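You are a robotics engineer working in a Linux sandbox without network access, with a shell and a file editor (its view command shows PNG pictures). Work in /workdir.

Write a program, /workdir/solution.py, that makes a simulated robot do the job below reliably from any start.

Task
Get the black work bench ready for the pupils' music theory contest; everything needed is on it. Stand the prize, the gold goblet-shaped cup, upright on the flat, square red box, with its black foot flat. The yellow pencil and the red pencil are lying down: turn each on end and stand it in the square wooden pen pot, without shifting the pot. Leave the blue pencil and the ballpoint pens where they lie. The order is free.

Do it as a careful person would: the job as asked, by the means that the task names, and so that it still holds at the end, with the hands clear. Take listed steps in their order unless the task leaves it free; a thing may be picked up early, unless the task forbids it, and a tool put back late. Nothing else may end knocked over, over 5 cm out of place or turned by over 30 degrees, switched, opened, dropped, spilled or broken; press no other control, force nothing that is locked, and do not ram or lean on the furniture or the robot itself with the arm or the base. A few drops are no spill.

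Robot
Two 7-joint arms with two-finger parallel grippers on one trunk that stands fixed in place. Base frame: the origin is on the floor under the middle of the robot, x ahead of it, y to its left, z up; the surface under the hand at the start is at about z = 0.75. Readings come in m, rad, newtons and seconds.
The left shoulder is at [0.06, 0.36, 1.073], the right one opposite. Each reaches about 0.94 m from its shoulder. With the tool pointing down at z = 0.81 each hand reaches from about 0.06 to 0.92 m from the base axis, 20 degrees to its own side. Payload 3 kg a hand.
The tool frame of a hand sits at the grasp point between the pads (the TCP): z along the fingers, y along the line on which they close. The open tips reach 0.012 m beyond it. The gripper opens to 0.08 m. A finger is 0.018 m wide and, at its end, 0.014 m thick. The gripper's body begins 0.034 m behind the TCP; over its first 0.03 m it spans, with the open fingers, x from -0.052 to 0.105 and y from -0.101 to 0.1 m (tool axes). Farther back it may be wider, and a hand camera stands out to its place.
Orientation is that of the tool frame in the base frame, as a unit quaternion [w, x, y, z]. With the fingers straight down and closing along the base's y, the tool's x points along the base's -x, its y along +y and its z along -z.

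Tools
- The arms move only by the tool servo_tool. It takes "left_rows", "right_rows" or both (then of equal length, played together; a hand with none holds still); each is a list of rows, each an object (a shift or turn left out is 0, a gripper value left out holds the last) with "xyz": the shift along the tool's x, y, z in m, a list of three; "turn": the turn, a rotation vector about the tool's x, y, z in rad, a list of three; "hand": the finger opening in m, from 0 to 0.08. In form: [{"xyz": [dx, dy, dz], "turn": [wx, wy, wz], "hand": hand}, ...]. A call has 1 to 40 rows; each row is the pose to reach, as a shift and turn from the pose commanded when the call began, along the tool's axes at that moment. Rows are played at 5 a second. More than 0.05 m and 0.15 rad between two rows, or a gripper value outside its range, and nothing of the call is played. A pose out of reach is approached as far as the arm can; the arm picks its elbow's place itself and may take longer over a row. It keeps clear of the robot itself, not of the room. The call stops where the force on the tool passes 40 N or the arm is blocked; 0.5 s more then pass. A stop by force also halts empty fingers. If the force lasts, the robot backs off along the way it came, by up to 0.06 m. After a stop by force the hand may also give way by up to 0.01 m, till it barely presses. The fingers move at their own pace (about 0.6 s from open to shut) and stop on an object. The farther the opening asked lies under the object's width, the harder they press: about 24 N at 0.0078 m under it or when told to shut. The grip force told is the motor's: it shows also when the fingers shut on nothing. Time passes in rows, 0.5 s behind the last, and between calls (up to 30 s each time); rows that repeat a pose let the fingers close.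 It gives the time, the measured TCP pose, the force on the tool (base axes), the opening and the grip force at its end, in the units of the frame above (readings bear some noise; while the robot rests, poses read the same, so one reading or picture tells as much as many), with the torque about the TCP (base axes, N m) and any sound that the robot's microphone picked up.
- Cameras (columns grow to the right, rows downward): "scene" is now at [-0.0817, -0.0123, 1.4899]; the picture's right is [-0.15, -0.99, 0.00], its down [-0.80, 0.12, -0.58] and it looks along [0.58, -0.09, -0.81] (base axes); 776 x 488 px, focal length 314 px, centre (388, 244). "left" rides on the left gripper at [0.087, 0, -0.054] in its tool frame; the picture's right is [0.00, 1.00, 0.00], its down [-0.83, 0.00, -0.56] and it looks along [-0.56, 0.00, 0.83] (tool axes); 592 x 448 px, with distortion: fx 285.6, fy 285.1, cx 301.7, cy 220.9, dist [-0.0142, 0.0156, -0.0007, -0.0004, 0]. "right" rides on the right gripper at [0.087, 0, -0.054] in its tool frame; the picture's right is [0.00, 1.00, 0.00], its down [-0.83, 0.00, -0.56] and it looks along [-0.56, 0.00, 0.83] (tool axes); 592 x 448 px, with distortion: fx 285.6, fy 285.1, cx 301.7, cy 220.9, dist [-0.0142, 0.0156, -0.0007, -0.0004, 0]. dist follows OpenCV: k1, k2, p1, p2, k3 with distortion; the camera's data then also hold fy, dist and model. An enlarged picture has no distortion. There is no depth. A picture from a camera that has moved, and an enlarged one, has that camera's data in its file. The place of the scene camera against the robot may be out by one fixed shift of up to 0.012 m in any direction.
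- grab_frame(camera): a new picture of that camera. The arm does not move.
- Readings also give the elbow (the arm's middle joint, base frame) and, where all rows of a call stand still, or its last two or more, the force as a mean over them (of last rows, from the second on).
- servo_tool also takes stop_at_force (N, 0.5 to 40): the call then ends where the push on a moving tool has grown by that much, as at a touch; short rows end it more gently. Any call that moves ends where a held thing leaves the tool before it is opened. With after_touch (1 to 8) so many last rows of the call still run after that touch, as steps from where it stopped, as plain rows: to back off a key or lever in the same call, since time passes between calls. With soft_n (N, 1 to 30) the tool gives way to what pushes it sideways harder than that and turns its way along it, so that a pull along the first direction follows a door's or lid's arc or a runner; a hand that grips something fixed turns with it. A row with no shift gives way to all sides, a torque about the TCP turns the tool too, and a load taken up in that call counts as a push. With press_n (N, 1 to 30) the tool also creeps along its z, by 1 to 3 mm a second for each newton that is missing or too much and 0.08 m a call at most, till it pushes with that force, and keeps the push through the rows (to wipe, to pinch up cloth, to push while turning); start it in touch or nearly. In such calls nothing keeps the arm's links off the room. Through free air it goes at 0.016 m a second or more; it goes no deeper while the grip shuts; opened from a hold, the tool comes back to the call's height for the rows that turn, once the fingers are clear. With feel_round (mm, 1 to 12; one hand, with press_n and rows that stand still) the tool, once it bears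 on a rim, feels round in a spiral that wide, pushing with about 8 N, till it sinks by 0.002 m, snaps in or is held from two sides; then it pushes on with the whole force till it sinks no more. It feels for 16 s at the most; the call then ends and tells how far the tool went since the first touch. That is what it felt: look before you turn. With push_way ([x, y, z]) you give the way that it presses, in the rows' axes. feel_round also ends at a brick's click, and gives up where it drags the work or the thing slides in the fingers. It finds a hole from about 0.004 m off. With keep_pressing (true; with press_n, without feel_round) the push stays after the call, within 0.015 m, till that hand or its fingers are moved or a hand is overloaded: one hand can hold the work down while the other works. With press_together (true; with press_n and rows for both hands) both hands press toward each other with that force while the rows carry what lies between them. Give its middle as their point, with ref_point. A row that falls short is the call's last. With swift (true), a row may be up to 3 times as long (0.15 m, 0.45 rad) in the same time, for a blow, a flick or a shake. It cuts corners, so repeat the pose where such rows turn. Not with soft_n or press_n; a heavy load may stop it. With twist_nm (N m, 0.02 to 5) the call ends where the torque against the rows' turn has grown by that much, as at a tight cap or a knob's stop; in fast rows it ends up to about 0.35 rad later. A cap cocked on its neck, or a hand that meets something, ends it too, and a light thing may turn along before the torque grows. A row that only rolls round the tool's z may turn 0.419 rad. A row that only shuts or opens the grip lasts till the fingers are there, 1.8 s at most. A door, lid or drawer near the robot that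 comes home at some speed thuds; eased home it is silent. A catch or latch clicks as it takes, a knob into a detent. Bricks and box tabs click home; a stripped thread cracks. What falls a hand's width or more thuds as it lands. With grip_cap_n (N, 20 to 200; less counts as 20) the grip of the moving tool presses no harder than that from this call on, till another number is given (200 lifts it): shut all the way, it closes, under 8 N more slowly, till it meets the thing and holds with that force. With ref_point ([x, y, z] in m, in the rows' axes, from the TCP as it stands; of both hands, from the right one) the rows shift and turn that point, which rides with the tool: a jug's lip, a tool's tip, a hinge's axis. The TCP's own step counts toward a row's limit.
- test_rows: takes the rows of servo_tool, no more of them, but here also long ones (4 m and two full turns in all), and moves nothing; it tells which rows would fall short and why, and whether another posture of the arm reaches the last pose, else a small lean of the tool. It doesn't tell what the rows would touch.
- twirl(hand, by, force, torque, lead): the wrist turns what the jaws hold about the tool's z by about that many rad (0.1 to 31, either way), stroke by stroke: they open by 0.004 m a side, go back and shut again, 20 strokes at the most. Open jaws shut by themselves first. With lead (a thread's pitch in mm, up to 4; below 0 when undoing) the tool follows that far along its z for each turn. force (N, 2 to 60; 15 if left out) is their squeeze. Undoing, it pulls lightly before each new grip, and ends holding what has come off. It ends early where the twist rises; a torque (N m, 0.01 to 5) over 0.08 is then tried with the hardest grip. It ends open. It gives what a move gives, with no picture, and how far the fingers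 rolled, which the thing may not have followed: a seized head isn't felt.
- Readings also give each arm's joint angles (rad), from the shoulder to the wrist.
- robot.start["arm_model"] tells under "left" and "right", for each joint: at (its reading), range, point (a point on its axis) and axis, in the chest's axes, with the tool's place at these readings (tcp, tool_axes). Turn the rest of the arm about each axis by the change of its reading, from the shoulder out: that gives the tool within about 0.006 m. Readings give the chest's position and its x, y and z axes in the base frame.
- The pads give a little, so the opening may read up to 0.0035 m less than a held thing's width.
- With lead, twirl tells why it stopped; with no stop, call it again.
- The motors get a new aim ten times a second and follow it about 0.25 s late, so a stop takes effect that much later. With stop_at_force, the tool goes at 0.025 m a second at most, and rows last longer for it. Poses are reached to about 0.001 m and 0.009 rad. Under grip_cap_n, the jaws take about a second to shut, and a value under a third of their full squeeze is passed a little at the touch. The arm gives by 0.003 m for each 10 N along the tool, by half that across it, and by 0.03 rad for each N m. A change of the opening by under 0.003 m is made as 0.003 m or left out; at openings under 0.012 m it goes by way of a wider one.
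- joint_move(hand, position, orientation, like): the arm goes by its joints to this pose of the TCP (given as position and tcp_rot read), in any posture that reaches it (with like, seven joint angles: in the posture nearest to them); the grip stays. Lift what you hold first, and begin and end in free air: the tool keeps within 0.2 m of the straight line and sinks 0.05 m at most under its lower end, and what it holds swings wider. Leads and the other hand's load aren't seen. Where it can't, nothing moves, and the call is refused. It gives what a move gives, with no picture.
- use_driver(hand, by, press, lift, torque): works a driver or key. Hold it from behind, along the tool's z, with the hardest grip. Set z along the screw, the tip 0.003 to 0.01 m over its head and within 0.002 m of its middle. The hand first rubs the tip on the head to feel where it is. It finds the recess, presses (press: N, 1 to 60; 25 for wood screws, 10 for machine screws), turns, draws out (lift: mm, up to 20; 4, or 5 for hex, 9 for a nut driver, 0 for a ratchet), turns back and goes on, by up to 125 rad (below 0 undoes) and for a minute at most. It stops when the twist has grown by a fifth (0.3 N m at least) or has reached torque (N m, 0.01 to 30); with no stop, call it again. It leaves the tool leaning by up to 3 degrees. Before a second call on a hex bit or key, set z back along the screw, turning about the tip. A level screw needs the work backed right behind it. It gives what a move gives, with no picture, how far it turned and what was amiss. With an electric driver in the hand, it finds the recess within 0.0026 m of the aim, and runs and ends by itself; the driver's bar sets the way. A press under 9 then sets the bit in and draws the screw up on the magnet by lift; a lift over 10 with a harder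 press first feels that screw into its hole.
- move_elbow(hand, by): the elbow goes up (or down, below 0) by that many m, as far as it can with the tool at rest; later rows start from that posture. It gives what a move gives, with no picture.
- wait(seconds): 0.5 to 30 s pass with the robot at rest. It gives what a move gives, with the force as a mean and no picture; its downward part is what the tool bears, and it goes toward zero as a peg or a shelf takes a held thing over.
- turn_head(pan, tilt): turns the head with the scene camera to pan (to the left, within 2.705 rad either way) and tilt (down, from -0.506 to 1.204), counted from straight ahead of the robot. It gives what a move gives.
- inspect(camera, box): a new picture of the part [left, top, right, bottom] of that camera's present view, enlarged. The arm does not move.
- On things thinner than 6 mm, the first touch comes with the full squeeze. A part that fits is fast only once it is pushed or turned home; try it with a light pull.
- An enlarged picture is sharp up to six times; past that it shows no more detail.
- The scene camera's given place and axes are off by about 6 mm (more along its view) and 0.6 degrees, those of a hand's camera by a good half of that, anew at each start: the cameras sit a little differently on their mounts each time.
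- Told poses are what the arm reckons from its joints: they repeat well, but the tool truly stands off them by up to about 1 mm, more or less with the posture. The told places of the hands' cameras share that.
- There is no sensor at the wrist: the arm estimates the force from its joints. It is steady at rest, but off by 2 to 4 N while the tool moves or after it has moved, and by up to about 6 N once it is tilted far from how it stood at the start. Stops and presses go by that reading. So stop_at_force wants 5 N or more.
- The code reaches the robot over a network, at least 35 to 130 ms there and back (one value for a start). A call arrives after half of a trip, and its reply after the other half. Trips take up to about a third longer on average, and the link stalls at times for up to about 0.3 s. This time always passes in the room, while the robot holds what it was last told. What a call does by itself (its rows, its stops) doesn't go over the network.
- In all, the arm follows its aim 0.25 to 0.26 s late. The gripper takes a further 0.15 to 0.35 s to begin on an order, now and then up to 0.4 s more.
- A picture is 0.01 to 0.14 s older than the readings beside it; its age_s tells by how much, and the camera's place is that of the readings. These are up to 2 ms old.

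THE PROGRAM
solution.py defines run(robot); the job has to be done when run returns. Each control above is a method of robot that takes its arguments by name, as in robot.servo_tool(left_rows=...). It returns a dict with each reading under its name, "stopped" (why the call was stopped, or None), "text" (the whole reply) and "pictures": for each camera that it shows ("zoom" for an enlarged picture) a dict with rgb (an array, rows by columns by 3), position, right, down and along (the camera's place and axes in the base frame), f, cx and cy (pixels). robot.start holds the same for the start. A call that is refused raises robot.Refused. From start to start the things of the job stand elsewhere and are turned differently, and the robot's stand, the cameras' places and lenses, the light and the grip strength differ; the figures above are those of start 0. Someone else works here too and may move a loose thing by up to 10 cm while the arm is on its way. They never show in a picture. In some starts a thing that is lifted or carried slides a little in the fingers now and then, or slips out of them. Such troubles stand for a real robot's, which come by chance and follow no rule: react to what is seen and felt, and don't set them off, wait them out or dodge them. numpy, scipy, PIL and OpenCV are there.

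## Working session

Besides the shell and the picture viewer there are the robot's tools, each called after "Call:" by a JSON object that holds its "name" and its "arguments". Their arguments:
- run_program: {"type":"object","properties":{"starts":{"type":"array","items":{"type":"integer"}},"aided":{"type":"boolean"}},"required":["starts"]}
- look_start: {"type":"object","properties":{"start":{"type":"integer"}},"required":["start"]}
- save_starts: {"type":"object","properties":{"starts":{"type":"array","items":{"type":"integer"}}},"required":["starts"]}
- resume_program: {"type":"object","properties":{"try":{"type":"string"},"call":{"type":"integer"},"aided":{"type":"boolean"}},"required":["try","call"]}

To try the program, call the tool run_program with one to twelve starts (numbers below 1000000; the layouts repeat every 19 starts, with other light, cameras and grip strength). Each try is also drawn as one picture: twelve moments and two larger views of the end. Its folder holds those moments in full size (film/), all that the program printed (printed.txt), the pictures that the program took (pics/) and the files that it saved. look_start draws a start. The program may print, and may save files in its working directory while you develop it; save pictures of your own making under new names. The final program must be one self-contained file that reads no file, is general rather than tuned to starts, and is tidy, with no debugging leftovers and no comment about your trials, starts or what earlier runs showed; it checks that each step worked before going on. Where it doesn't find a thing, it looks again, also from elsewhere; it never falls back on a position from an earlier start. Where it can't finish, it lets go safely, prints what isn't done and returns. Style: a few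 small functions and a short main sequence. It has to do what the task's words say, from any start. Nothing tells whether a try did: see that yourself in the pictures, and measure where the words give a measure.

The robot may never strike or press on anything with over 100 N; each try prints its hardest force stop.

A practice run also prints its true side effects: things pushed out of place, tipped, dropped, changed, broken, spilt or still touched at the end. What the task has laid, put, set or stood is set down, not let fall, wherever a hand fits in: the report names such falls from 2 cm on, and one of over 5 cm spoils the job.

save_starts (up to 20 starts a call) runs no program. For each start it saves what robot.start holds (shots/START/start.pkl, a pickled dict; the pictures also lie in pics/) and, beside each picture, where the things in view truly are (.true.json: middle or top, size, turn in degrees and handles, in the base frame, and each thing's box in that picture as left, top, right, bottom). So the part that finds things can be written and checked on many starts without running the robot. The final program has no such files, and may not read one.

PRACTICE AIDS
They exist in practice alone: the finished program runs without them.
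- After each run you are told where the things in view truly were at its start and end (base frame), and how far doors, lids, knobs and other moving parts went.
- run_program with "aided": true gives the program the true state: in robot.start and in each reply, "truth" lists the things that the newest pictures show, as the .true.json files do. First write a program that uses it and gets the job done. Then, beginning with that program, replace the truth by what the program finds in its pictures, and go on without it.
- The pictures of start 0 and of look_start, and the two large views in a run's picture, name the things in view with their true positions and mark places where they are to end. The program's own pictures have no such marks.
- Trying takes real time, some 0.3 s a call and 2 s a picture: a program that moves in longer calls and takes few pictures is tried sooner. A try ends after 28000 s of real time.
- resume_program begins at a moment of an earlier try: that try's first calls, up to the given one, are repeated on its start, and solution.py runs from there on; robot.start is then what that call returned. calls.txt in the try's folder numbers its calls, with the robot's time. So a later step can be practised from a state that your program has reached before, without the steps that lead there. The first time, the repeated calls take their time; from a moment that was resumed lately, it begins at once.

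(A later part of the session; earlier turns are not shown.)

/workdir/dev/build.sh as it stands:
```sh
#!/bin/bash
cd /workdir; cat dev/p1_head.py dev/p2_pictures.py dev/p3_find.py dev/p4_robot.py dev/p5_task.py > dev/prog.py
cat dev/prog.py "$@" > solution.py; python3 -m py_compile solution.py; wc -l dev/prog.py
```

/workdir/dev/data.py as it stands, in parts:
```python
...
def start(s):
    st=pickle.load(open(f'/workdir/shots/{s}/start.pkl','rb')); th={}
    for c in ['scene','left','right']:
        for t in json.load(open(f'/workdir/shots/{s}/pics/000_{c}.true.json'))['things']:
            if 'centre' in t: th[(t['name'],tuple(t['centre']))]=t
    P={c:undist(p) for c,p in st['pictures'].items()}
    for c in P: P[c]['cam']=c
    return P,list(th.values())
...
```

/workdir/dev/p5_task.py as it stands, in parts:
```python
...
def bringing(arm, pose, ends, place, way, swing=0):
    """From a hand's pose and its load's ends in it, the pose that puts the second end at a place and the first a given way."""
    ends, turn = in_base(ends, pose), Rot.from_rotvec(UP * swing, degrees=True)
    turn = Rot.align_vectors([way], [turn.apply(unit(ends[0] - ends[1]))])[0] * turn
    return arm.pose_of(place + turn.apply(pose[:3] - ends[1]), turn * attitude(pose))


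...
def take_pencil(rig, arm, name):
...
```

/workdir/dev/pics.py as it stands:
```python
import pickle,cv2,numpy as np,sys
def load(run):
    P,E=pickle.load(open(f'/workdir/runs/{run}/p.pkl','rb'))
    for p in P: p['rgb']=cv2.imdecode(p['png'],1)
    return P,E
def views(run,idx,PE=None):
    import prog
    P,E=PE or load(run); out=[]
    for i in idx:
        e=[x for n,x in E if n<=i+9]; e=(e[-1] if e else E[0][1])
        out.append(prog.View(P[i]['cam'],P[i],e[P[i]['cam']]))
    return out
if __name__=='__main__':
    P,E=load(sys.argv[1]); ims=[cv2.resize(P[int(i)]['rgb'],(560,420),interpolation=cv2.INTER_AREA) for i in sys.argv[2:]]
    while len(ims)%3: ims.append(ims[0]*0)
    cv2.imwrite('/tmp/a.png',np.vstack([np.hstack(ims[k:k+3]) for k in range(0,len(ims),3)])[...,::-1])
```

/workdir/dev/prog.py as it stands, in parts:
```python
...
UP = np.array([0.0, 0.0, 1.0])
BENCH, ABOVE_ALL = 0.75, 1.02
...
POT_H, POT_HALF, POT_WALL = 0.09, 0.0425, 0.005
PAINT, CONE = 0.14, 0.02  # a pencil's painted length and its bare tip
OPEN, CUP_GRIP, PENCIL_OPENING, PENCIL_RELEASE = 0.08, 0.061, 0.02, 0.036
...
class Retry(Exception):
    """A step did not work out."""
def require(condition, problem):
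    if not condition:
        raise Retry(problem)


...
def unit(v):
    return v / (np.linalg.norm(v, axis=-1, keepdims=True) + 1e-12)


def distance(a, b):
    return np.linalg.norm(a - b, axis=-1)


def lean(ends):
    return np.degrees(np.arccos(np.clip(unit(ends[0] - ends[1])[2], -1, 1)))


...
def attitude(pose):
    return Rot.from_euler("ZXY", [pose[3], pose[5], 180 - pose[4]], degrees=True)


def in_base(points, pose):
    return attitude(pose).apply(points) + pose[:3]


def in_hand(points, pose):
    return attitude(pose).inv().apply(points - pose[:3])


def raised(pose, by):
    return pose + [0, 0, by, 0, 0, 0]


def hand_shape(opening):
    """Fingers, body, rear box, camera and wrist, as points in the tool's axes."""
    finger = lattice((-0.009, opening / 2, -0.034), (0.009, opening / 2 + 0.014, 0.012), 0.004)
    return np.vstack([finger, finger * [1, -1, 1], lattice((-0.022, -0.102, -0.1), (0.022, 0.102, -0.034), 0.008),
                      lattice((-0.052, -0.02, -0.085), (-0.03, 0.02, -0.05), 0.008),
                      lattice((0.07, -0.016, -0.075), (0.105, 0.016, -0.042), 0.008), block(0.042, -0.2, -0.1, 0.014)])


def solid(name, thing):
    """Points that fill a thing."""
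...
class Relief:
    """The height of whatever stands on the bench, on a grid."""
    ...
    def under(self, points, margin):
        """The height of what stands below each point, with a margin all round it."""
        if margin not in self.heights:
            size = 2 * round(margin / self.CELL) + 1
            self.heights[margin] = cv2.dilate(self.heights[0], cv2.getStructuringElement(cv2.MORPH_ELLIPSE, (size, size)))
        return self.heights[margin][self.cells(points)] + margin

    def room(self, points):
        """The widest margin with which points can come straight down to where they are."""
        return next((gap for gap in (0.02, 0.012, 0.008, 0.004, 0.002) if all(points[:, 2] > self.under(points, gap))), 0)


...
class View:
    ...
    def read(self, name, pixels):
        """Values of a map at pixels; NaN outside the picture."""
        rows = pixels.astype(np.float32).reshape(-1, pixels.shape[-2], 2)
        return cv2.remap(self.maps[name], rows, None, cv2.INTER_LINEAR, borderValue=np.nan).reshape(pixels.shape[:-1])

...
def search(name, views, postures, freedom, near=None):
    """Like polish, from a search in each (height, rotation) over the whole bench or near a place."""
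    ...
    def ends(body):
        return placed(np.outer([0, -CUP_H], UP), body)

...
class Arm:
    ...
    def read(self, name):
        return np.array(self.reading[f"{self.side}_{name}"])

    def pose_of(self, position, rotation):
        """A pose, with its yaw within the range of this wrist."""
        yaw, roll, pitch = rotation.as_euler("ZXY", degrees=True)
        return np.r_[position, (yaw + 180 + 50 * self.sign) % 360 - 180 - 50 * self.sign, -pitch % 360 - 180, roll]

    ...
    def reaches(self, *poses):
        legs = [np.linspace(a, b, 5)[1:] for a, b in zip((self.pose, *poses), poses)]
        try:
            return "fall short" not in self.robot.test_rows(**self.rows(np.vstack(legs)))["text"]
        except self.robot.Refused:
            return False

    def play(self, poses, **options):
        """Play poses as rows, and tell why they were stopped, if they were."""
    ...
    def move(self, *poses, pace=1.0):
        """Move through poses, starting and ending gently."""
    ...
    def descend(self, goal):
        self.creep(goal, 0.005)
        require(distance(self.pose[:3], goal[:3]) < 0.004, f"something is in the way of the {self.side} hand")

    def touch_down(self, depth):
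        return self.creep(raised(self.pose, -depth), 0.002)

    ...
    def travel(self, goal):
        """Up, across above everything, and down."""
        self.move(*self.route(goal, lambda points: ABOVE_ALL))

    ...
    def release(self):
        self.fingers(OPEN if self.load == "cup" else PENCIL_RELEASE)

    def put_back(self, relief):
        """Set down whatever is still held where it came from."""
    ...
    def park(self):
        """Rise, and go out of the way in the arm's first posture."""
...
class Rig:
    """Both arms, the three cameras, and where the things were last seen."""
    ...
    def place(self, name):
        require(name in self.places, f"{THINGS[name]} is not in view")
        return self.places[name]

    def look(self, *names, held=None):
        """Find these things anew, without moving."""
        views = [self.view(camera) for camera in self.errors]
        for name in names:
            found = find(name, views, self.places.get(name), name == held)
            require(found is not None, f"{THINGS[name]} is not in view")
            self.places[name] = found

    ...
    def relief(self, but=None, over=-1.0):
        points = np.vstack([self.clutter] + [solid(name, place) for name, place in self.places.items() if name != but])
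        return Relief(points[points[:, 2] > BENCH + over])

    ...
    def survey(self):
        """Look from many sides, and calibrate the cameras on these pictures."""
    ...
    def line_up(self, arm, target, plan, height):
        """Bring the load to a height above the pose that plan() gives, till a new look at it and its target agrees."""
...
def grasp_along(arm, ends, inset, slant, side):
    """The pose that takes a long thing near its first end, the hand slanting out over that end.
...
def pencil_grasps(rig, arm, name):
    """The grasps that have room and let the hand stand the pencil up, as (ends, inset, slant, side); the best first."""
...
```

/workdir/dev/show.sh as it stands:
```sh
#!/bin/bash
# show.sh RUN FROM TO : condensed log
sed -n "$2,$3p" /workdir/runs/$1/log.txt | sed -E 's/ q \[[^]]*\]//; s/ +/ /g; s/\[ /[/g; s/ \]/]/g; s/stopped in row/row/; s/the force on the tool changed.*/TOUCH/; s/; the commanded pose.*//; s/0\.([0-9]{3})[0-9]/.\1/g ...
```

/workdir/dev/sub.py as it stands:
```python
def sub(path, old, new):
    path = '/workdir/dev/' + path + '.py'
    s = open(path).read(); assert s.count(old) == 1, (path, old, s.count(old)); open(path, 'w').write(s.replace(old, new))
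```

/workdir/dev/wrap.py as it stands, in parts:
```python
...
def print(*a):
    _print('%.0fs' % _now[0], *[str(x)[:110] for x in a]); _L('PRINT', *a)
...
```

Call:
{"name": "run_program", "arguments": {"starts": [25,35,44], "aided": true}}

```text
start 25: the program ran to its end; ended at 1167 s after 777 calls; force stops 0; side effects: none; picture: runs/016_start25/film.png
truly, at the start (base frame, m): cup trophy middle [0.559, -0.191, 0.85], turned 151.0 degrees; medal box middle [0.667, -0.356, 0.767], turned 124.0 degrees; pencil middle [0.81, 0.252, 0.754], turned -6.0 degrees; pencil middle [0.81, 0.217, 0.754], turned -2.0 degrees; pen pot middle [0.64, 0.13, 0.795], turned 0.0 degrees
truly, at the end (base frame, m): cup trophy middle [0.667, -0.354, 0.885], turned 151.0 degrees; medal box middle [0.667, -0.356, 0.767], turned 124.0 degrees; pencil middle [0.698, 0.174, 0.754], turned -45.0 degrees; pencil middle [0.628, 0.141, 0.812], turned -46.0 degrees; label printer power key middle [0.774, -0.394, 0.776], slid to -0.0 (shut 0.0, open 0.003); label printer clear key middle [0.774, -0.44, 0.776], slid to -0.0 (shut 0.0, open 0.003); label printer letter z key middle [0.799, -0.392, 0.776], slid to -0.0 (shut 0.0, open 0.003); label printer letter x key middle [0.799, -0.409, 0.776], slid to -0.0 (shut 0.0, open 0.003); label printer letter c key middle [0.799, -0.426, 0.776], slid to -0.0 (shut 0.0, open 0.003); label printer letter a key middle [0.817, -0.387, 0.776], slid to -0.0 (shut 0.0, open 0.003); label printer letter v key middle [0.799, -0.443, 0.776], slid to -0.0 (shut 0.0, open 0.003); label printer letter s key middle [0.817, -0.404, 0.776], slid to -0.0 (shut 0.0, open 0.003); label printer letter d key middle [0.817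, -0.421, 0.776], slid to -0.0 (shut 0.0, open 0.003); label printer letter b key middle [0.799, -0.46, 0.776], slid to -0.0 (shut 0.0, open 0.003); label printer letter f key middle [0.817, -0.438, 0.776], slid to -0.0 (shut 0.0, open 0.003); label printer letter q key middle [0.835, -0.382, 0.776], slid to -0.0 (shut 0.0, open 0.003)
truly, parts that move: label printer power key slides from 0 (shut) to 3 (open) mm: -0 at the start, -0 to -0 on the way, -0 at the end; label printer clear key slides from 0 (shut) to 3 (open) mm: -0 at the start, -0 to -0 on the way, -0 at the end; label printer letter z key slides from 0 (shut) to 3 (open) mm: -0 at the start, -0 to -0 on the way, -0 at the end; label printer letter x key slides from 0 (shut) to 3 (open) mm: -0 at the start, -0 to -0 on the way, -0 at the end; label printer letter c key slides from 0 (shut) to 3 (open) mm: -0 at the start, -0 to -0 on the way, -0 at the end; label printer letter a key slides from 0 (shut) to 3 (open) mm: -0 at the start, -0 to -0 on the way, -0 at the end; label printer letter v key slides from 0 (shut) to 3 (open) mm: -0 at the start, -0 to -0 on the way, -0 at the end; label printer letter s key slides from 0 (shut) to 3 (open) mm: -0 at the start, -0 to -0 on the way, -0 at the end

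start 35: the program ran to its end; ended at 1445 s after 830 calls; force stops 0; side effects: none; picture: runs/016_start35/film.png
truly, at the start (base frame, m): cup trophy middle [0.41, -0.208, 0.85], turned -38.0 degrees; medal box middle [0.57, -0.372, 0.767], turned 92.0 degrees; pencil middle [0.71, 0.202, 0.754], turned -6.0 degrees; pen pot top [0.54, 0.08, 0.755], turned 0.0 degrees; pencil middle [0.71, 0.167, 0.754], turned -2.0 degrees; pen pot middle [0.54, 0.08, 0.795], turned 0.0 degrees; pencil middle [0.71, 0.132, 0.754], turned 2.0 degrees; air conditioner remote battery cover middle [0.654, -0.01, 0.78], turned to 0.0 degrees (shut 0.0, open 115.0); air conditioner remote cooler key middle [0.702, 0.006, 0.774], slid to -0.0 (shut 0.0, open 0.003); air conditioner remote warmer key middle [0.726, 0.006, 0.774], slid to -0.0 (shut 0.0, open 0.003); air conditioner remote timer key middle [0.702, -0.026, 0.774], slid to -0.0 (shut 0.0, open 0.003); air conditioner remote power key middle [0.75, 0.006, 0.774], slid to -0.0 (shut 0.0, open 0.003); air conditioner remote middle [0.72, -0.01, 0.761], turned -90.0 degrees; air conditioner remote swing key middle [0.726, -0.026, 0.774], slid to -0.0 (shut 0.0, open 0.003); mobile phone home key middle [0.666, -0.307, 0.759], slid to -0.0 (shut 0.0, open 0.001); battery tester test key middle [0.663, -0.17, 0.774], slid to -0.0 (shut 0.0, open 0.003)
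truly, at the end (base frame, m): cup trophy middle [0.567, -0.371, 0.885], turned -38.0 degrees; medal box middle [0.571, -0.372, 0.767], turned 91.0 degrees; pencil middle [0.507, 0.096, 0.819], turned -90.0 degrees; pen pot top [0.54, 0.08, 0.755], turned 1.0 degrees; pencil middle [0.516, 0.112, 0.833], turned 113.0 degrees; label printer power key middle [0.674, -0.444, 0.776], slid to -0.0 (shut 0.0, open 0.003); label printer letter z key middle [0.699, -0.442, 0.776], slid to -0.0 (shut 0.0, open 0.003); label printer letter a key middle [0.717, -0.437, 0.776], slid to -0.0 (shut 0.0, open 0.003); label printer letter q key middle [0.735, -0.432, 0.776], slid to -0.0 (shut 0.0, open 0.003); label printer letter w key middle [0.735, -0.449, 0.776], slid to -0.0 (shut 0.0, open 0.003); mobile phone home key middle [0.666, -0.307, 0.759], slid to -0.0 (shut 0.0, open 0.001); mobile phone middle [0.73, -0.3, 0.754], turned -84.0 degrees; label printer battery cover middle [0.801, -0.455, 0.782], turned to 0.0 degrees (shut 0.0, open 115.0); battery tester test key middle [0.663, -0.17, 0.774], slid to -0.0 (shut 0.0, open 0.003); label printer middle [0.762, -0.51, 0.771], turned -90.0 degrees; label printer print key middle [0.674, -0.565, 0.776], slid to -0.0 (shut 0.0, open 0.003)
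truly, parts that move: air conditioner remote battery cover turns from 0 (shut) to 115 (open) degrees: 0 at the start, 0 to 0 on the way, 0 at the end; air conditioner remote cooler key slides from 0 (shut) to 3 (open) mm: -0 at the start, -0 to -0 on the way, -0 at the end; air conditioner remote warmer key slides from 0 (shut) to 3 (open) mm: -0 at the start, -0 to -0 on the way, -0 at the end; air conditioner remote timer key slides from 0 (shut) to 3 (open) mm: -0 at the start, -0 to -0 on the way, -0 at the end; air conditioner remote power key slides from 0 (shut) to 3 (open) mm: -0 at the start, -0 to -0 on the way, -0 at the end; air conditioner remote swing key slides from 0 (shut) to 3 (open) mm: -0 at the start, -0 to -0 on the way, -0 at the end; mobile phone home key slides from 0 (shut) to 1 (open) mm: -0 at the start, -0 to -0 on the way, -0 at the end; battery tester test key slides from 0 (shut) to 3 (open) mm: -0 at the start, -0 to -0 on the way, -0 at the end

start 44: the program ran to its end; ended at 1243 s after 785 calls; force stops 0; side effects: none; picture: runs/016_start44/film.png
truly, at the start (base frame, m): cup trophy middle [0.559, -0.191, 0.85], turned 151.0 degrees; medal box middle [0.667, -0.356, 0.767], turned 124.0 degrees; pencil middle [0.81, 0.252, 0.754], turned -6.0 degrees; pen pot top [0.64, 0.13, 0.755], turned 0.0 degrees; pencil middle [0.81, 0.217, 0.754], turned -2.0 degrees; pen pot middle [0.64, 0.13, 0.795], turned 0.0 degrees; battery tester test key middle [0.763, -0.12, 0.774], slid to -0.0 (shut 0.0, open 0.003); mobile phone home key middle [0.766, -0.257, 0.759], slid to -0.0 (shut 0.0, open 0.001); pencil middle [0.81, 0.182, 0.754], turned 2.0 degrees; battery tester middle [0.798, -0.12, 0.761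], turned -90.0 degrees; air conditioner remote battery cover middle [0.754, 0.04, 0.78], turned to 0.0 degrees (shut 0.0, open 115.0); air conditioner remote cooler key middle [0.802, 0.056, 0.774], slid to -0.0 (shut 0.0, open 0.003); label printer power key middle [0.774, -0.394, 0.776], slid to -0.0 (shut 0.0, open 0.003); battery tester bay spring middle [0.83, -0.095, 0.768], slid to -0.0 (shut 0.0, open 0.003); mobile phone middle [0.83, -0.25, 0.754], turned -84.0 degrees; air conditioner remote warmer key middle [0.826, 0.056, 0.774], slid to -0.0 (shut 0.0, open 0.003)
truly, at the end (base frame, m): cup trophy middle [0.666, -0.354, 0.885], turned 152.0 degrees; medal box middle [0.668, -0.356, 0.767], turned 124.0 degrees; pencil middle [0.647, 0.135, 0.808], turned 44.0 degrees; pen pot top [0.641, 0.129, 0.755], turned -1.0 degrees; pencil middle [0.609, 0.161, 0.834], turned -85.0 degrees; label printer power key middle [0.774, -0.394, 0.776], slid to -0.0 (shut 0.0, open 0.003); label printer clear key middle [0.774, -0.44, 0.776], slid to -0.0 (shut 0.0, open 0.003); label printer letter z key middle [0.799, -0.392, 0.776], slid to -0.0 (shut 0.0, open 0.003); label printer letter x key middle [0.799, -0.409, 0.776], slid to -0.0 (shut 0.0, open 0.003); label printer letter c key middle [0.799, -0.426, 0.776], slid to -0.0 (shut 0.0, open 0.003); label printer letter a key middle [0.817, -0.387, 0.776], slid to -0.0 (shut 0.0, open 0.003); label printer letter v key middle [0.799, -0.443, 0.776], slid to -0.0 (shut 0.0, open 0.003); label printer letter s key middle [0.817, -0.404, 0.776], slid to -0.0 (shut 0.0, open 0.003); label printer letter d key middle [0.817, -0.421, 0.776], slid to -0.0 (shut 0.0, open 0.003); label printer letter b key middle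 [0.799, -0.46, 0.776], slid to -0.0 (shut 0.0, open 0.003); label printer letter f key middle [0.817, -0.438, 0.776], slid to -0.0 (shut 0.0, open 0.003)
truly, parts that move: battery tester test key slides from 0 (shut) to 3 (open) mm: -0 at the start, -0 to -0 on the way, -0 at the end; mobile phone home key slides from 0 (shut) to 1 (open) mm: -0 at the start, -0 to -0 on the way, -0 at the end; air conditioner remote battery cover turns from 0 (shut) to 115 (open) degrees: 0 at the start, 0 to 0 on the way, 0 at the end; air conditioner remote cooler key slides from 0 (shut) to 3 (open) mm: -0 at the start, -0 to -0 on the way, -0 at the end; label printer power key slides from 0 (shut) to 3 (open) mm: -0 at the start, -0 to -0 on the way, -0 at the end; battery tester bay spring slides from 0 (shut) to 3 (open) mm: -0 at the start, -0 to -0 on the way, -0 at the end; air conditioner remote warmer key slides from 0 (shut) to 3 (open) mm: -0 at the start, -0 to -0 on the way, -0 at the end; label printer letter z key slides from 0 (shut) to 3 (open) mm: -0 at the start, -0 to -0 on the way, -0 at the end
```

```bash
cd /workdir && cat > dev/story.py <<'EOF'
import sys,re
# story.py RUN : one line per attempt
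last={}; out=[]; grasp=''; tests=0
for n,l in enumerate(open(f'/workdir/runs/{sys.argv[1]}/log.txt'),1):
    l=re.sub(r'\[ +','[',re.sub(r' +',' ',l.strip())); l=re.sub(r'0\.(\d{3})\d',r'.\1',l)
    m=re.match(r'see (\d+) (yellow|red) (.*)',l)
    if m:
        f=re.search(r'(\d+/){8}\d+',m[3]) or 'NONE' in m[3]
        t=re.sub(r' (-?\d+/){2,}-?\d+','',m[3]); t=re.sub(r' [\d.]+s$','',t).replace('lean ','L').replace(' hd ',' h').replace('. ',' ').replace('.]',']')
        if f or m[2] not in last: last[m[2]]=m[1]+' '+t
    if ' test ' in l: tests+=1
    m=re.match(r'\d+ [\d.]+ l 2 (\[.*?\] \[.*?\]) F .* w (\.00[3-9]|0\.00[3-9]|\.010)',l)
    if m and not grasp: grasp=m[1]
    if l.startswith('DROP'): continue
    if l.startswith('PRINT'):
        who='yellow' if 'placing the yellow' in l else 'red' if 'placing the red' in l else None
        s=f"{who or ''} {last.get(who,'')} g{grasp} t{tests} -> {l.split(': ',1)[-1][:48]}"
        if not out or out[-1][-30:]!=s[-30:] or grasp: print(n,s)
        out.append(s); grasp=''; tests=0
EOF
for s in 25 35 44; do echo == $s; python3 dev/story.py 016_start$s; done
```

```text
== 25
75 yellow 8 [.819 0.251 0.753 ] L90 h-6 ERR [10 -1 -1] -6/30 g[.763 .257 .763] [-5.7 8. 0.1] t12 -> dropped 0.79
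111 red 38 [.820 0.217 .753] L90 h-2 ERR [10 -0 -1] -2/30 g t7 -> the red pencil has been moved
149 yellow 53 [0.599 .243 .753] L88 h30 ERR [9 6 -1] 30/90 g[.651 .274 .764] [30.2 -15.1 -0.1] t3 -> dropped 0.65
196 red 68 [.863 .250 .753] L90 h-4 ERR [11 -0 -1] -4/30 g[.807 .255 .763] [-4.5 7.9 0.3] t12 -> dropped 0.35
239 yellow 83 [.705 .167 .753] L90 h-46 ERR [7 -7 -1] -45/30 g t23 -> no grasp on the yellow pencil has room and is in
281 red 92 [.789 .248 .753] L90 h33 ERR [9 6 -0] 34/30 g[.744 .219 .764] [-146.6 -15. -0.1] t8 -> dropped 1.00
324 yellow 107 [.705 .167 0.753 ] L90 h-46 ERR [8 -7 -1] -45/30 g t23 -> no grasp on the yellow pencil has room and is in
344 red 116 [.633 .135 .805] L47 h135 ERR [5 -5 -6] -46/112 g t0 -> no grasp on the red pencil has room and is in re
386 yellow 125 [.705 .167 .753] L90 h-46 ERR [7 -6 -0] -45/30 g t23 -> no grasp on the yellow pencil has room and is in
406 red 134 [.634 .135 0.805 ] L48 h134 ERR [6 -5 -7] -46/112 g t0 -> no grasp on the red pencil has room and is in re
449 yellow 143 [.705 .167 .753] L90 h-45 ERR [7 -7 -0] -45/30 g t23 -> no grasp on the yellow pencil has room and is in
469 red 152 [.633 0.136 .805] L48 h134 ERR [6 -5 -6] -46/112 g t0 -> no grasp on the red pencil has room and is in re
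515 yellow 161 [.705 .166 .753] L90 h-46 ERR [7 -7 -0] -45/30 g t26 -> no grasp on the yellow pencil has room and is in
535 red 170 [.633 .135 .805] L48 h134 ERR [6 -6 -7] -46/112 g t0 -> no grasp on the red pencil has room and is in re
580 yellow 179 [.705 .167 .753] L90 h-46 ERR [8 -7 -0] -45/30 g t26 -> no grasp on the yellow pencil has room and is in
599 red 188 [.633 .135 .806] L48 h134 ERR [5 -6 -6] -46/112 g t0 -> no grasp on the red pencil has room and is in re
643 yellow 197 [.705 .167 .753] L90 h-46 ERR [8 -7 -1] -45/30 g t23 -> no grasp on the yellow pencil has room and is in
663 red 206 [.633 .135 .805] L47 h135 ERR [5 -5 -6] -46/112 g t0 -> no grasp on the red pencil has room and is in re
709 yellow 215 [.705 .166 .753] L90 h-46 ERR [8 -7 -1] -45/30 g t26 -> no grasp on the yellow pencil has room and is in
729 red 224 [0.634 .135 .805] L48 h134 ERR [6 -5 -6] -46/112 g t0 -> no grasp on the red pencil has room and is in re
748   g t0 -> the yellow pencil, the red pencil
== 35
68 yellow 8 [.722 .200 .753] L90 h-6 ERR [12 -1 -0] -6/30 g[.663 .207 .764] [-6.7 15.1 -0. ] t3 -> dropped 0.23
101 red 38 [.720 .166 .753] L90 h-2 ERR [11 -0 -0] -2/30 g t4 -> the red pencil has been moved
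139 yellow 53 [.689 .203 0.753 ] L89 h19 ERR [12 4 -1] 19/30 g[.742 .221 .764] [19. -14.9 0.1] t3 -> dropped 0.84
179 red 68 [.750 .164 .754] L90 h-2 ERR [10 -0 0] -2/30 g[0.693 .167 .764] [-2.8 14.7 -0.1] t5 -> dropped 1.00
215 yellow 83 [.667 .083 .753] L90 h-28 ERR [12 -5 -0] -28/30 g[.716 .056 .763] [-27.1 -7.7 0. ] t4 -> the hand has no room to stand the yellow pencil 
241 red 98 [.544 .084 0.806 ] L48 h45 ERR [-5 -4 -5] -135/66 g t0 -> no grasp on the red pencil has room and is in re
279 yellow 107 [.665 0.081 .753] L90 h-27 ERR [11 -5 -0] -27/30 g[.701 .061 .764] [-26.7 -15.3 -0.3] t3 -> dropped 0.35
299 red 122 [.543 .084 .805] L47 h45 ERR [-4 -4 -6] -134/66 g t0 -> no grasp on the red pencil has room and is in re
355 yellow 131 [.624 .118 .754] L90 h132 ERR [-7 9 0] 132/30 g[.675 .061 .764] [-48.6 -24.4 0.1] t4 -> the yellow pencil is not seen in its place
375 red 152 [.544 .082 .807] L49 h46 ERR [-4 -5 -4] -135/64 g t0 -> no grasp on the red pencil has room and is in re
433 yellow 161 [0.523 .095 0.814 ] L41 h134 ERR [4 -3 -4] -46/124 g[.491 .127 .868] [-45.1 -35.1 0.2] t5 -> the yellow pencil is not seen in its place
463 red 185 [.551 .051 .812] L38 h10 ERR [-4 -1 -7] -172/51 g t2 -> the red pencil has been moved
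484 yellow 200 [.533 .085 .808] L50 h136 ERR [3 -4 -2] -44/61 g t0 -> no grasp on the yellow pencil has room and is in
527 red 209 [.551 .051 .812] L38 h10 ERR [-5 -1 -7] -172/51 g[.588 .056 .867] [-173.4 -9.8 -0. ] t9 -> dropped 1.00
561 yellow 224 [.532 .086 .809] L50 h135 ERR [4 -3 -1] -46/63 g t4 -> the yellow pencil has been moved
602 red 239 [.541 .058 .818] L36 h-140 ERR [4 4 -7] 38/124 g[.512 .036 .868] [35.5 -34.8 0. ] t5 -> dropped 1.00
664 yellow 254 [.528 .086 .810] L49 h130 ERR [4 -4 -2] -49/74 g[.494 .124 .857] [-48.3 -35. -0.1] t7 -> the yellow pencil is not seen in its place
717 red 278 [.602 .030 0.754 ] L90 h-138 ERR [7 7 0] 42/90 g[.651 .073 0.765 ] [41.6 -44.9 0.1] t4 -> the red pencil is not seen in its place
738 yellow 299 [.543 .086 .808] L48 h48 ERR [-2 -2 -2] -133/85 g t0 -> no grasp on the yellow pencil has room and is in
792   g[.590 .026 .868] [-49.2 9.7 0.1] t4 -> the yellow pencil
== 44
73 yellow 8 [0.821 0.251 .753] L90 h-6 ERR [11 -1 -0] -6/30 g[.755 .257 .764] [-6.3 15. 0.1] t7 -> dropped 0.42
114 red 38 [0.82 .217 .753] L89 h-2 ERR [10 0 -0] -2/30 g[.761 .218 .763] [-2.3 8.3 -0.1] t8 -> dropped 0.58
151 yellow 53 [.730 .237 .753] L90 h42 ERR [8 9 -1] 42/30 g[.774 .276 .764] [42.7 -15. 0.1] t3 -> dropped 0.26
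189 red 68 [.711 .136 .754] L90 h-94 ERR [-0 9 0] 86/30 g[.717 .203 .764] [85.9 -14.6 0.3] t3 -> dropped 0.44
226 yellow 83 [.706 .238 .753] L89 h18 ERR [11 3 -1] 19/30 g[.760 .257 .764] [18.7 -15.1 0.2] t3 -> dropped 1.00
269 red 98 [.664 .188 .813] L24 h-92 ERR [-1 5 -11] 87/70 g[.663 .158 .879] [-89.6 35.1 0.2] t7 -> dropped 0.25
335 yellow 113 [.624 .144 .819] L49 h136 ERR [-8 6 11] 137/138 g[0.591 .177 .866] [-42.6 -34.8 0.3] t10 -> the yellow pencil is not seen in its place
445 yellow 140 [.652 .116 .817] L50 h-44 ERR [6 -7 8] -45/101 g[.617 .339 .763] [-78.8 7.9 -0. ] t23 -> the yellow pencil is not seen in its place
502 yellow 179 [.652 0.142 .817] L50 h45 ERR [6 6 9] 45/49 g[0.687 .175 0.861 ] [44.5 10.4 0.1] t5 -> the yellow pencil is not seen in its place
559 yellow 203 [0.653 .141 .817] L51 h45 ERR [6 6 9] 44/112 g[.687 .175 .859] [45.1 10.2 0.2] t5 -> the yellow pencil is not seen in its place
617 yellow 227 [.652 .141 .816] L50 h45 ERR [6 6 9] 44/66 g[.688 .177 .858] [45.3 10.5 -0.2] t5 -> the yellow pencil is not seen in its place
677 yellow 251 [.652 .141 .817] L50 h45 ERR [6 5 8] 44/104 g[.688 .174 .860] [44.6 10.2 0.3] t5 -> the yellow pencil is not seen in its place
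735 yellow 275 [.653 .141 .817] L50 h44 ERR [6 5 9] 44/70 g[.688 .176 .858] [45. 9.8 0. ] t5 -> the yellow pencil is not seen in its place
754   g t0 -> the yellow pencil
```

```bash
cd /workdir && dev/show.sh 016_start44 518 546 | grep -v 'see.* box\|see.* cup\|CAL\|test' | cut -c1-135; python3 dev/pics.py 016_start44 210 211 212 213 214 215
```

```text
 see 203 red [.608 .159 .824] lean 12 hd 93 66/94/80/63/68/33/0/55/79 ERR [-1. -3. -9.] -86/82 2.0s
TRUTH l(0.647 0.136 0.808 44) l(0.609 0.162 0.834 -86) t(0.640 0.129 0.795 -1) l(0.810 0.182 0.754 2)
544 862.7 r 10 [.719 -.136 1.1401] [90. 0.2 0.1] F [-0.3, 0.0, -1.5] w 0.08 0.0 
547 864.2 l 2 [.659 .360 1.1289] [-90.1 5. 0.] F [0.7, -1.0, 0.2] w .019 0.0 
548 869.4 l 23 [.690 .177 .999] [44.9 10.1 0.2] F [2.9, 0.6, 1.4] w .019 0.1 
 see 206 yellow [.652 .140 .815] lean 50 hd 46 88/115/100 ERR [6. 5. 8.] 44/112 0.3s
 see 206 pot [.640 .128 0.795] yaw 1080.5 72/29/56 ERR [1. -1. 0.] -1/0 0.1s
552 871.4 l 3 [0.688 .177 .999] [45.7 9.9 -0.1] F [2.9, -0.3, 1.3] w .019 0.0 
553 876.4 l 22 [.688 .177 .897] [45.6 9.9 -0.1] F [2.2, 0.7, 1.2] w .019 0.0 7 
 see 209 yellow [.652 .140 .816] lean 49 hd 45 13/125/96 ERR [6. 4. 8.] 44/112 0.2s
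 see 209 pot [.640 0.129 0.795] yaw 1169.4 44/29/55 ERR [1. 0. 0.] -1/0 0.1s
557 878.3 l 3 [.688 .176 0.898] [45.7 9.9 -0.1] F [2.1, 0.7, 0.7] w .019 0.1 
558 880.7 l 9 [.687 .175 .859] [45.2 9.9 -0.1] F [0.6, 0.9, 1.0] w .019 0.0 7 
559 882.1 l 2 [.687 .175 .859] [45.1 10.2 0.2] F [0.4, 0.8, 0.4] w .006 42.1 
561 889.0 l 31 [.671 0.162 1.007] [-119. 67.4 -2.] F [1.2, -2.3, 1.4] w .006 42.2 
 see 212 yellow [.663 .152 .931] lean 7 hd 49 137/121/119 ERR [-0. -0. -0.] 50/85 0.3s
 see 212 pot [.640 .127 0.795] yaw 1170.2 74/0/58 ERR [0. -1. 0.] -1/0 0.1s
566 891.2 l 3 [.674 .161 1.0174] [-120. 68. -2.2] F [0.4, -2.0, 0.3] w .006 42.3 
 see 215 yellow [.665 .152 .942] lean 8 hd 47 133/119/123 ERR [-0. 0. -0.] 48/85 0.3s
 see 215 pot [.640 .127 0.795] yaw 1260.1 75/0/55 ERR [0. -1. 0.] -1/0 0.1s
571 893.4 l 3 [.674 .162 1.0175] [-120. 68.2 -2.6] F [0.7, -1.7, 0.4] w .006 42.2 
572 897.9 l 20 [0.674 .162 .926] [-120. 68.2 -2.6] F [0.6, -2.5, 0.9] w .006 42.0 7 
573 901.1 l 22 [.674 .162 .908] [-120. 68.2 -2.6] F [1.4, -2.5, 1.8] w .006 41.5 7 row 13 (left hand): TOUCH
574 902.3 l 13 [.674 .162 .908] [-120. 68.1 -2.6] F [0.9, -2.6, 1.1] w .006 41.9 7 row 3 (left hand): TOUCH
```

View /tmp/a.png

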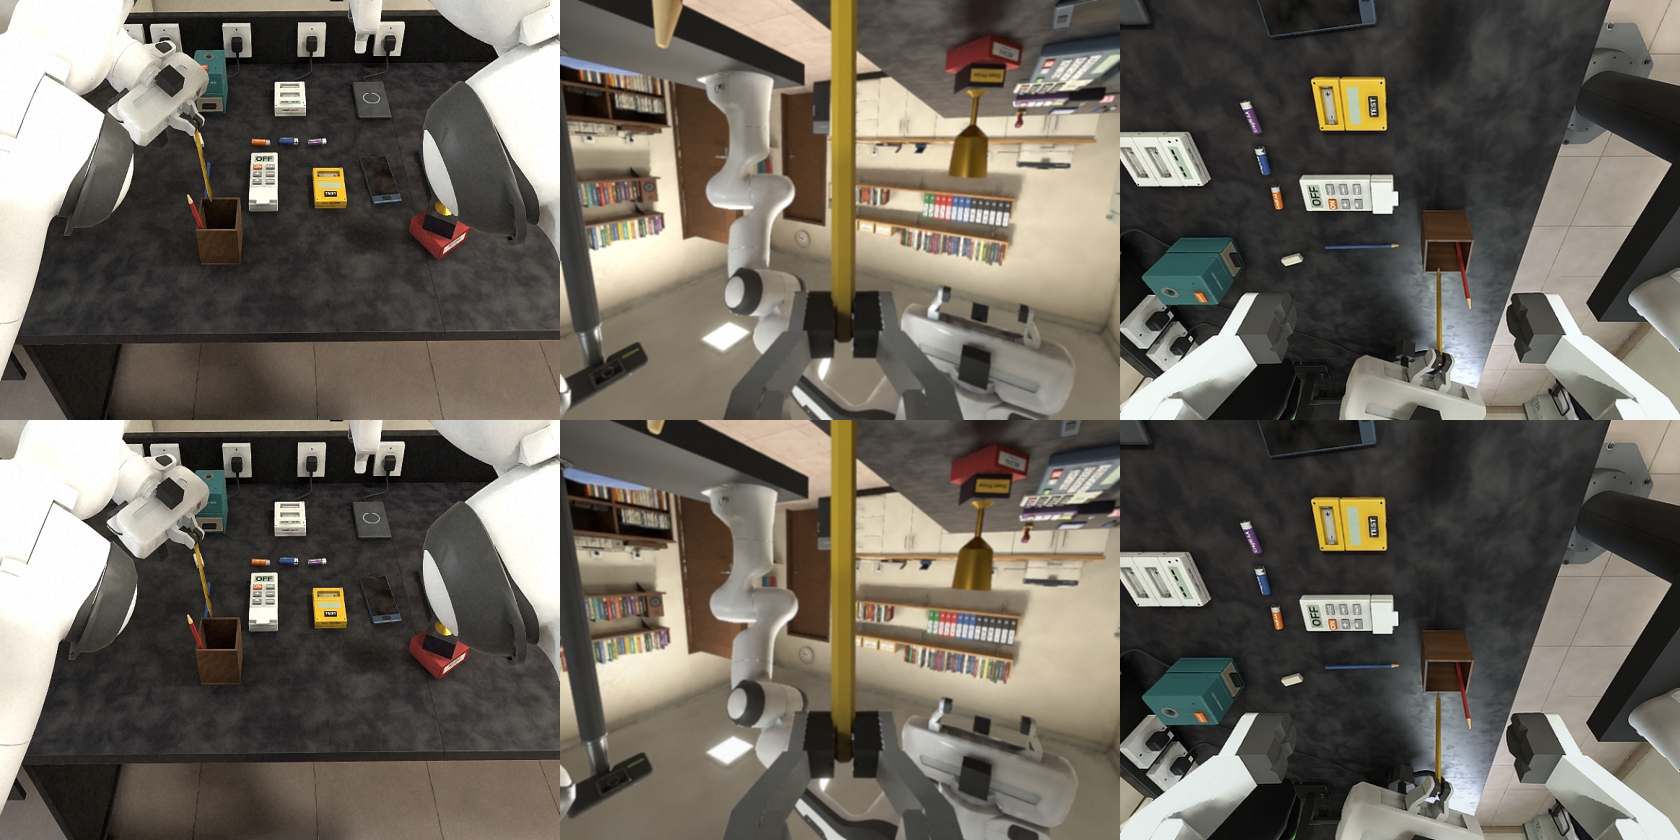

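```bash
cd /workdir && python3 - <<'EOF'
import sys; sys.path.insert(0,'/workdir/dev')
from sub import sub
sub('p5_task', '''def grasp_along(arm, ends, inset, slant, side):
    """The pose that takes a long thing near its first end, the hand slanting out over that end.

    With side 1 the hand's camera is beyond that end, with -1 over the thing."""
    way = unit(ends[1] - ends[0])
    rotation = attitude([0, 0, 0, np.degrees(np.arctan2(side * way[1], side * way[0])), side * slant, 0])
    pose = arm.pose_of(ends[0] + inset * way, rotation)
    return raised(pose, max(0, BENCH - in_base(hand_shape(0), pose)[:, 2].min()))
''', '''def grasp_along(arm, relief, ends, inset, slant, side):
    """The pose that takes a long thing near its first end, the hand slanting out over that end and kept above the relief.

    With side 1 the hand's camera is beyond that end, with -1 over the thing."""
    way = unit(ends[1] - ends[0])
    rotation = attitude([0, 0, 0, np.degrees(np.arctan2(side * way[1], side * way[0])), side * slant, 0])
    pose = arm.pose_of(ends[0] + inset * way, rotation)
    hand = in_base(np.vstack([hand_shape(0), hand_shape(PENCIL_OPENING)]), pose)
    return raised(pose, max(0, (np.maximum(relief.under(hand, 0.002) + 1e-4, BENCH) - hand[:, 2]).max()))
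''')
sub('p5_task', '''        pose, (inset, slant, side) = grasp_along(arm, ends, *style), style
        angle, hand = lean(ends) - slant, in_base(hand_shape(PENCIL_OPENING), pose)
        if angle < 85 and lean(ends) < 100 and (inset + CONE) * np.cos(np.radians(angle)) < 0.028 and tall.room(hand):
''', '''        pose, (inset, slant, side) = grasp_along(arm, tall, ends, *style), style
        angle, hand = lean(ends) - slant, in_base(hand_shape(PENCIL_OPENING), pose)
        in_pads = np.abs(in_hand(ends[0] + inset * unit(ends[1] - ends[0]), pose) - [0, 0, 0.003]).max() < 0.0095
        if in_pads and angle < 85 and lean(ends) < 100 and (inset + CONE) * np.cos(np.radians(angle)) < 0.028:
''')
EOF
cat > /tmp/t.py <<'EOF'
import sys; sys.path.insert(0,'/workdir/dev')
src=''.join(open(f'/workdir/dev/{f}.py').read() for f in ('p1_head','p2_pictures','p3_find','p4_robot','p5_task'))
exec(src)
import pickle,time
np.set_printoptions(precision=4,suppress=True,linewidth=200)
class R: start=pickle.load(open('/workdir/shots/0/start.pkl','rb')); turn_head=lambda s,**k:0
rig=Rig(R()); rig.clutter=np.empty((0,3)); arm=rig.left
pot=np.array([.64,.13,.75,0,0,0])
tall=Relief(solid('pot',pot))
e=np.array([[.75,.25,.7535],[.89,.25,.7535]])
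for sl in (8,15,24,35,45):
    for side in (1,-1):
        p=grasp_along(arm,tall,e,0.012,sl,side); print(sl,side,p,in_hand(e[0]+[.012,0,0],p))
for c,L,h in (([.633,.135,.805],48,135),([.644,.134,.806],48,45),([.67,.16,.825],12,45),([.705,.167,.7535],90,-46)):
    d=np.array([np.sin(np.radians(L))*np.cos(np.radians(h)),np.sin(np.radians(L))*np.sin(np.radians(h)),np.cos(np.radians(L))])
    rig.places={'pot':pot,'red':np.array(c)+np.outer([.07,-.07],d)}
    t=time.time(); g=pencil_grasps(rig,arm,'red'); print(L,h,len(g),'%.1fs'%(time.time()-t),[(x[1:],) for x in g[:8]])
EOF
python3 /tmp/t.py
```

```text
8 1 [0.762  0.25   0.7631 0.     8.     0.    ] [0.0013 0.     0.0095]
8 -1 [   0.762     0.25      0.7631 -180.       -8.        0.    ] [-0.0013  0.      0.0095]
15 1 [ 0.762   0.25    0.7639  0.     15.      0.    ] [0.0027 0.     0.0101]
15 -1 [   0.762     0.25      0.7639 -180.      -15.        0.    ] [-0.0027  0.      0.0101]
24 1 [ 0.762   0.25    0.7646  0.     24.      0.    ] [0.0045 0.     0.0102]
24 -1 [   0.762     0.25      0.7646 -180.      -24.        0.    ] [-0.0045  0.      0.0102]
35 1 [ 0.762   0.25    0.7758  0.     35.      0.    ] [0.0128 0.     0.0183]
35 -1 [   0.762    0.25     0.765 -180.     -35.       0.   ] [-0.0066  0.      0.0094]
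45 1 [ 0.762   0.25    0.7945  0.     45.      0.    ] [0.029 0.    0.029]
45 -1 [   0.762     0.25      0.7928 -180.      -45.        0.    ] [-0.0278  0.      0.0278]
48 135 20 0.1s [((0.012, -35, 1),), ((0.004, -35, 1),), ((0.012, -10, 1),), ((0.004, -10, 1),), ((0.004, 35, 1),), ((0.012, 8, 1),), ((0.012, -10, -1),), ((0.004, 8, 1),)]
48 45 20 0.1s [((0.012, -10, -1),), ((0.012, -35, 1),), ((0.004, -10, -1),), ((0.004, -35, 1),), ((0.012, -10, 1),), ((0.004, -10, 1),), ((0.012, 8, -1),), ((0.004, 8, -1),)]
12 45 18 0.1s [((0.012, -35, -1),), ((0.004, -35, -1),), ((0.012, -35, 1),), ((0.004, -35, 1),), ((0.004, -10, -1),), ((0.004, -10, 1),), ((0.004, 8, -1),), ((0.004, 15, -1),)]
90 -46 12 0.1s [((0.012, 35, -1),), ((0.004, 15, 1),), ((0.004, 35, -1),), ((0.012, 45, -1),), ((0.004, 24, 1),), ((0.004, 24, -1),), ((0.004, 45, -1),), ((0.012, 24, 1),)]
```

```bash
cd /workdir && python3 - <<'EOF'
import sys; sys.path.insert(0,'/workdir/dev')
from sub import sub
sub('p5_task', '''- [0, 0, 0.003]).max() < 0.0095''', '''- 0.002 * UP).max() < 0.009''')
sub('p3_find', '''            return ends[np.argsort(-ends[:, 2])]''', '''            return np.maximum(ends[np.argsort(-ends[:, 2])], [-np.inf, -np.inf, BENCH + 0.0035])''')
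sub('p5_task', '''rig.relief(but=name, over=0.032), []''', '''rig.relief(but=name, over=LOW), []''')
sub('p5_task', '''    relief = rig.relief(but=name)
    for ends, *style in pencil_grasps(rig, arm, name):
        pose = grasp_along(arm, ends, *style)
''', '''    relief, tall = rig.relief(but=name), rig.relief(but=name, over=LOW)
    for ends, *style in pencil_grasps(rig, arm, name):
        pose = grasp_along(arm, tall, ends, *style)
''')
sub('p5_task', '''    grasp = grasp_along(arm, ends, *style)
''', '''    grasp = grasp_along(arm, rig.relief(but=name, over=LOW), ends, *style)
''')
sub('p5_task', '''        grasp, before = grasp_along(arm, ends, *style), grasp
''', '''        grasp, before = grasp_along(arm, rig.relief(but=name, over=LOW), ends, *style), grasp
''')
sub('p1_head', '''BENCH, ABOVE_ALL = 0.75, 1.02''', '''BENCH, ABOVE_ALL, LOW = 0.75, 1.02, 0.032''')
EOF
cat > dev/exp6.py <<'EOF'

# ---- experiment: ways to let go of a pencil in the pot
import inspect as _i
_print = lambda *a: None
VAR = {'o': 0.018, 'l': 0.1}
_src = open('/workdir/dev/p5_task.py').read() if False else None
def corners_of_pot(arm, pose, ends, pot, relief):
    options, hand, pencil = [], hand_shape(PENCIL_RELEASE), solid("pencil", ends)
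    for corner, yaw in product(range(4), range(-210, 111, 15)):
        out = Rot.from_rotvec(pot[3:] + corner * np.pi / 2 * UP).apply([1, 1, 0])
        goal = bringing(arm, pose, ends, pot[:3] + VAR['o'] * out + POT_WALL * UP, UP + VAR['l'] * out, yaw - pose[3])
        fingers = attitude(goal).apply(UP)
        awkward = np.hypot(*fingers[:2]) * abs(np.degrees(np.arctan2(fingers[1], fingers[0])) + 75)
        shaft = in_base(pencil, goal)
        if awkward < 50 and fingers[2] < -0.05 and relief.room(shaft[shaft[:, 2] > BENCH + POT_H / 2]) >= 0.002:
            room, there = relief.room(in_base(hand, goal)), distance(goal[:2], pose[:2]) < 0.015 and abs(yaw - pose[3]) < 7
            options += [(awkward / 8 + abs(yaw - pose[3]) / 60 - out[0] - 600 * room - 6 * there, goal)] * (room >= 0.004)
    return [goal for _, goal in sorted(options, key=lambda option: option[0])]
_grasps = pencil_grasps
def pencil_grasps(rig, arm, name):
    g = _grasps(rig, arm, name)
    if lean(rig.place(name)) > 80 and VAR['down'] and VAR['first']:
        g = [x for x in g if x[0][0][0] > x[0][1][0]]
    return g
def _run(robot):
    rig = Rig(robot); rig.survey(); name = 'yellow'; res = open('res.txt', 'w')
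    VAR['down'] = rig.place('pot')[0] < 0.56; VAR['first'] = True
    def tr():
        r = robot._r.grab_frame(camera='right'); pot = rig.place('pot')
        t = [t for t in r['truth'] if t['name'] == 'pencil' and t['centre'][2] > 0.77]
        return '(%d %d %d)' % tuple((np.array(t[0]['centre']) - pot[:3] - [0, 0, 0.005]) * 1000) if t else '-'
    variants = [(0.022, 0.05, 0), (0.026, 0.04, 0), (0.018, 0.1, 0), (0.022, 0.05, 0.0015), (0.026, 0.04, 0.0015), (0.018, 0.1, 0.0015)] * 2
    for o, l, back in variants:
        VAR.update(o=o, l=l)
        def in_pot():
            for goal in corners_of_pot(arm, arm.pose, arm.load_ends, rig.place("pot"), rig.relief(but=name)):
                if arm.reaches(raised(arm.pose, 0.05), raised(goal, 0.12), goal):
                    return goal
            raise Retry('no room')
        try:
            arm, (x, y) = rig.left, rig.place("pot")[:2]
            rig.right.travel(np.array([x + 0.08, min(y, *rig.place(name)[:, 1]) - 0.24, 1.14, 90, 0, 0]))
            take_pencil(rig, arm, name); VAR['first'] = False
            goal = rig.line_up(arm, "pot", in_pot, POT_H + CONE + 0.008)
            arm.descend(raised(goal, CONE + 0.008))
            require(arm.touch_down(CONE + 0.02) and arm.holding, "no floor")
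            if back: arm.play(np.array([raised(arm.pose, back)] * 2))
            s = [str(np.round(arm.pose[3:5])), tr()]; arm.release(); s.append(tr())
            arm.move(arm.pose + np.r_[attitude(arm.pose).apply(-0.06 * UP), 0, 0, 0], pace=0.5); s.append(tr())
            arm.travel(raised(arm.pose, 0.15)); s.append(tr()); arm.park(); s.append(tr())
            rig.look(name, 'pot')
            res.write('%s %s %s %s L%.0f\n' % (o, l, back, ' '.join(s), lean(rig.place(name)))); res.flush()
        except Retry as e:
            res.write('retry %s\n' % str(e)[:60]); res.flush()
            rig.left.put_back(rig.relief(but=name)); rig.survey()
EOF
dev/build.sh dev/wrap.py dev/exp6.py
```

```text
818 dev/prog.py
```

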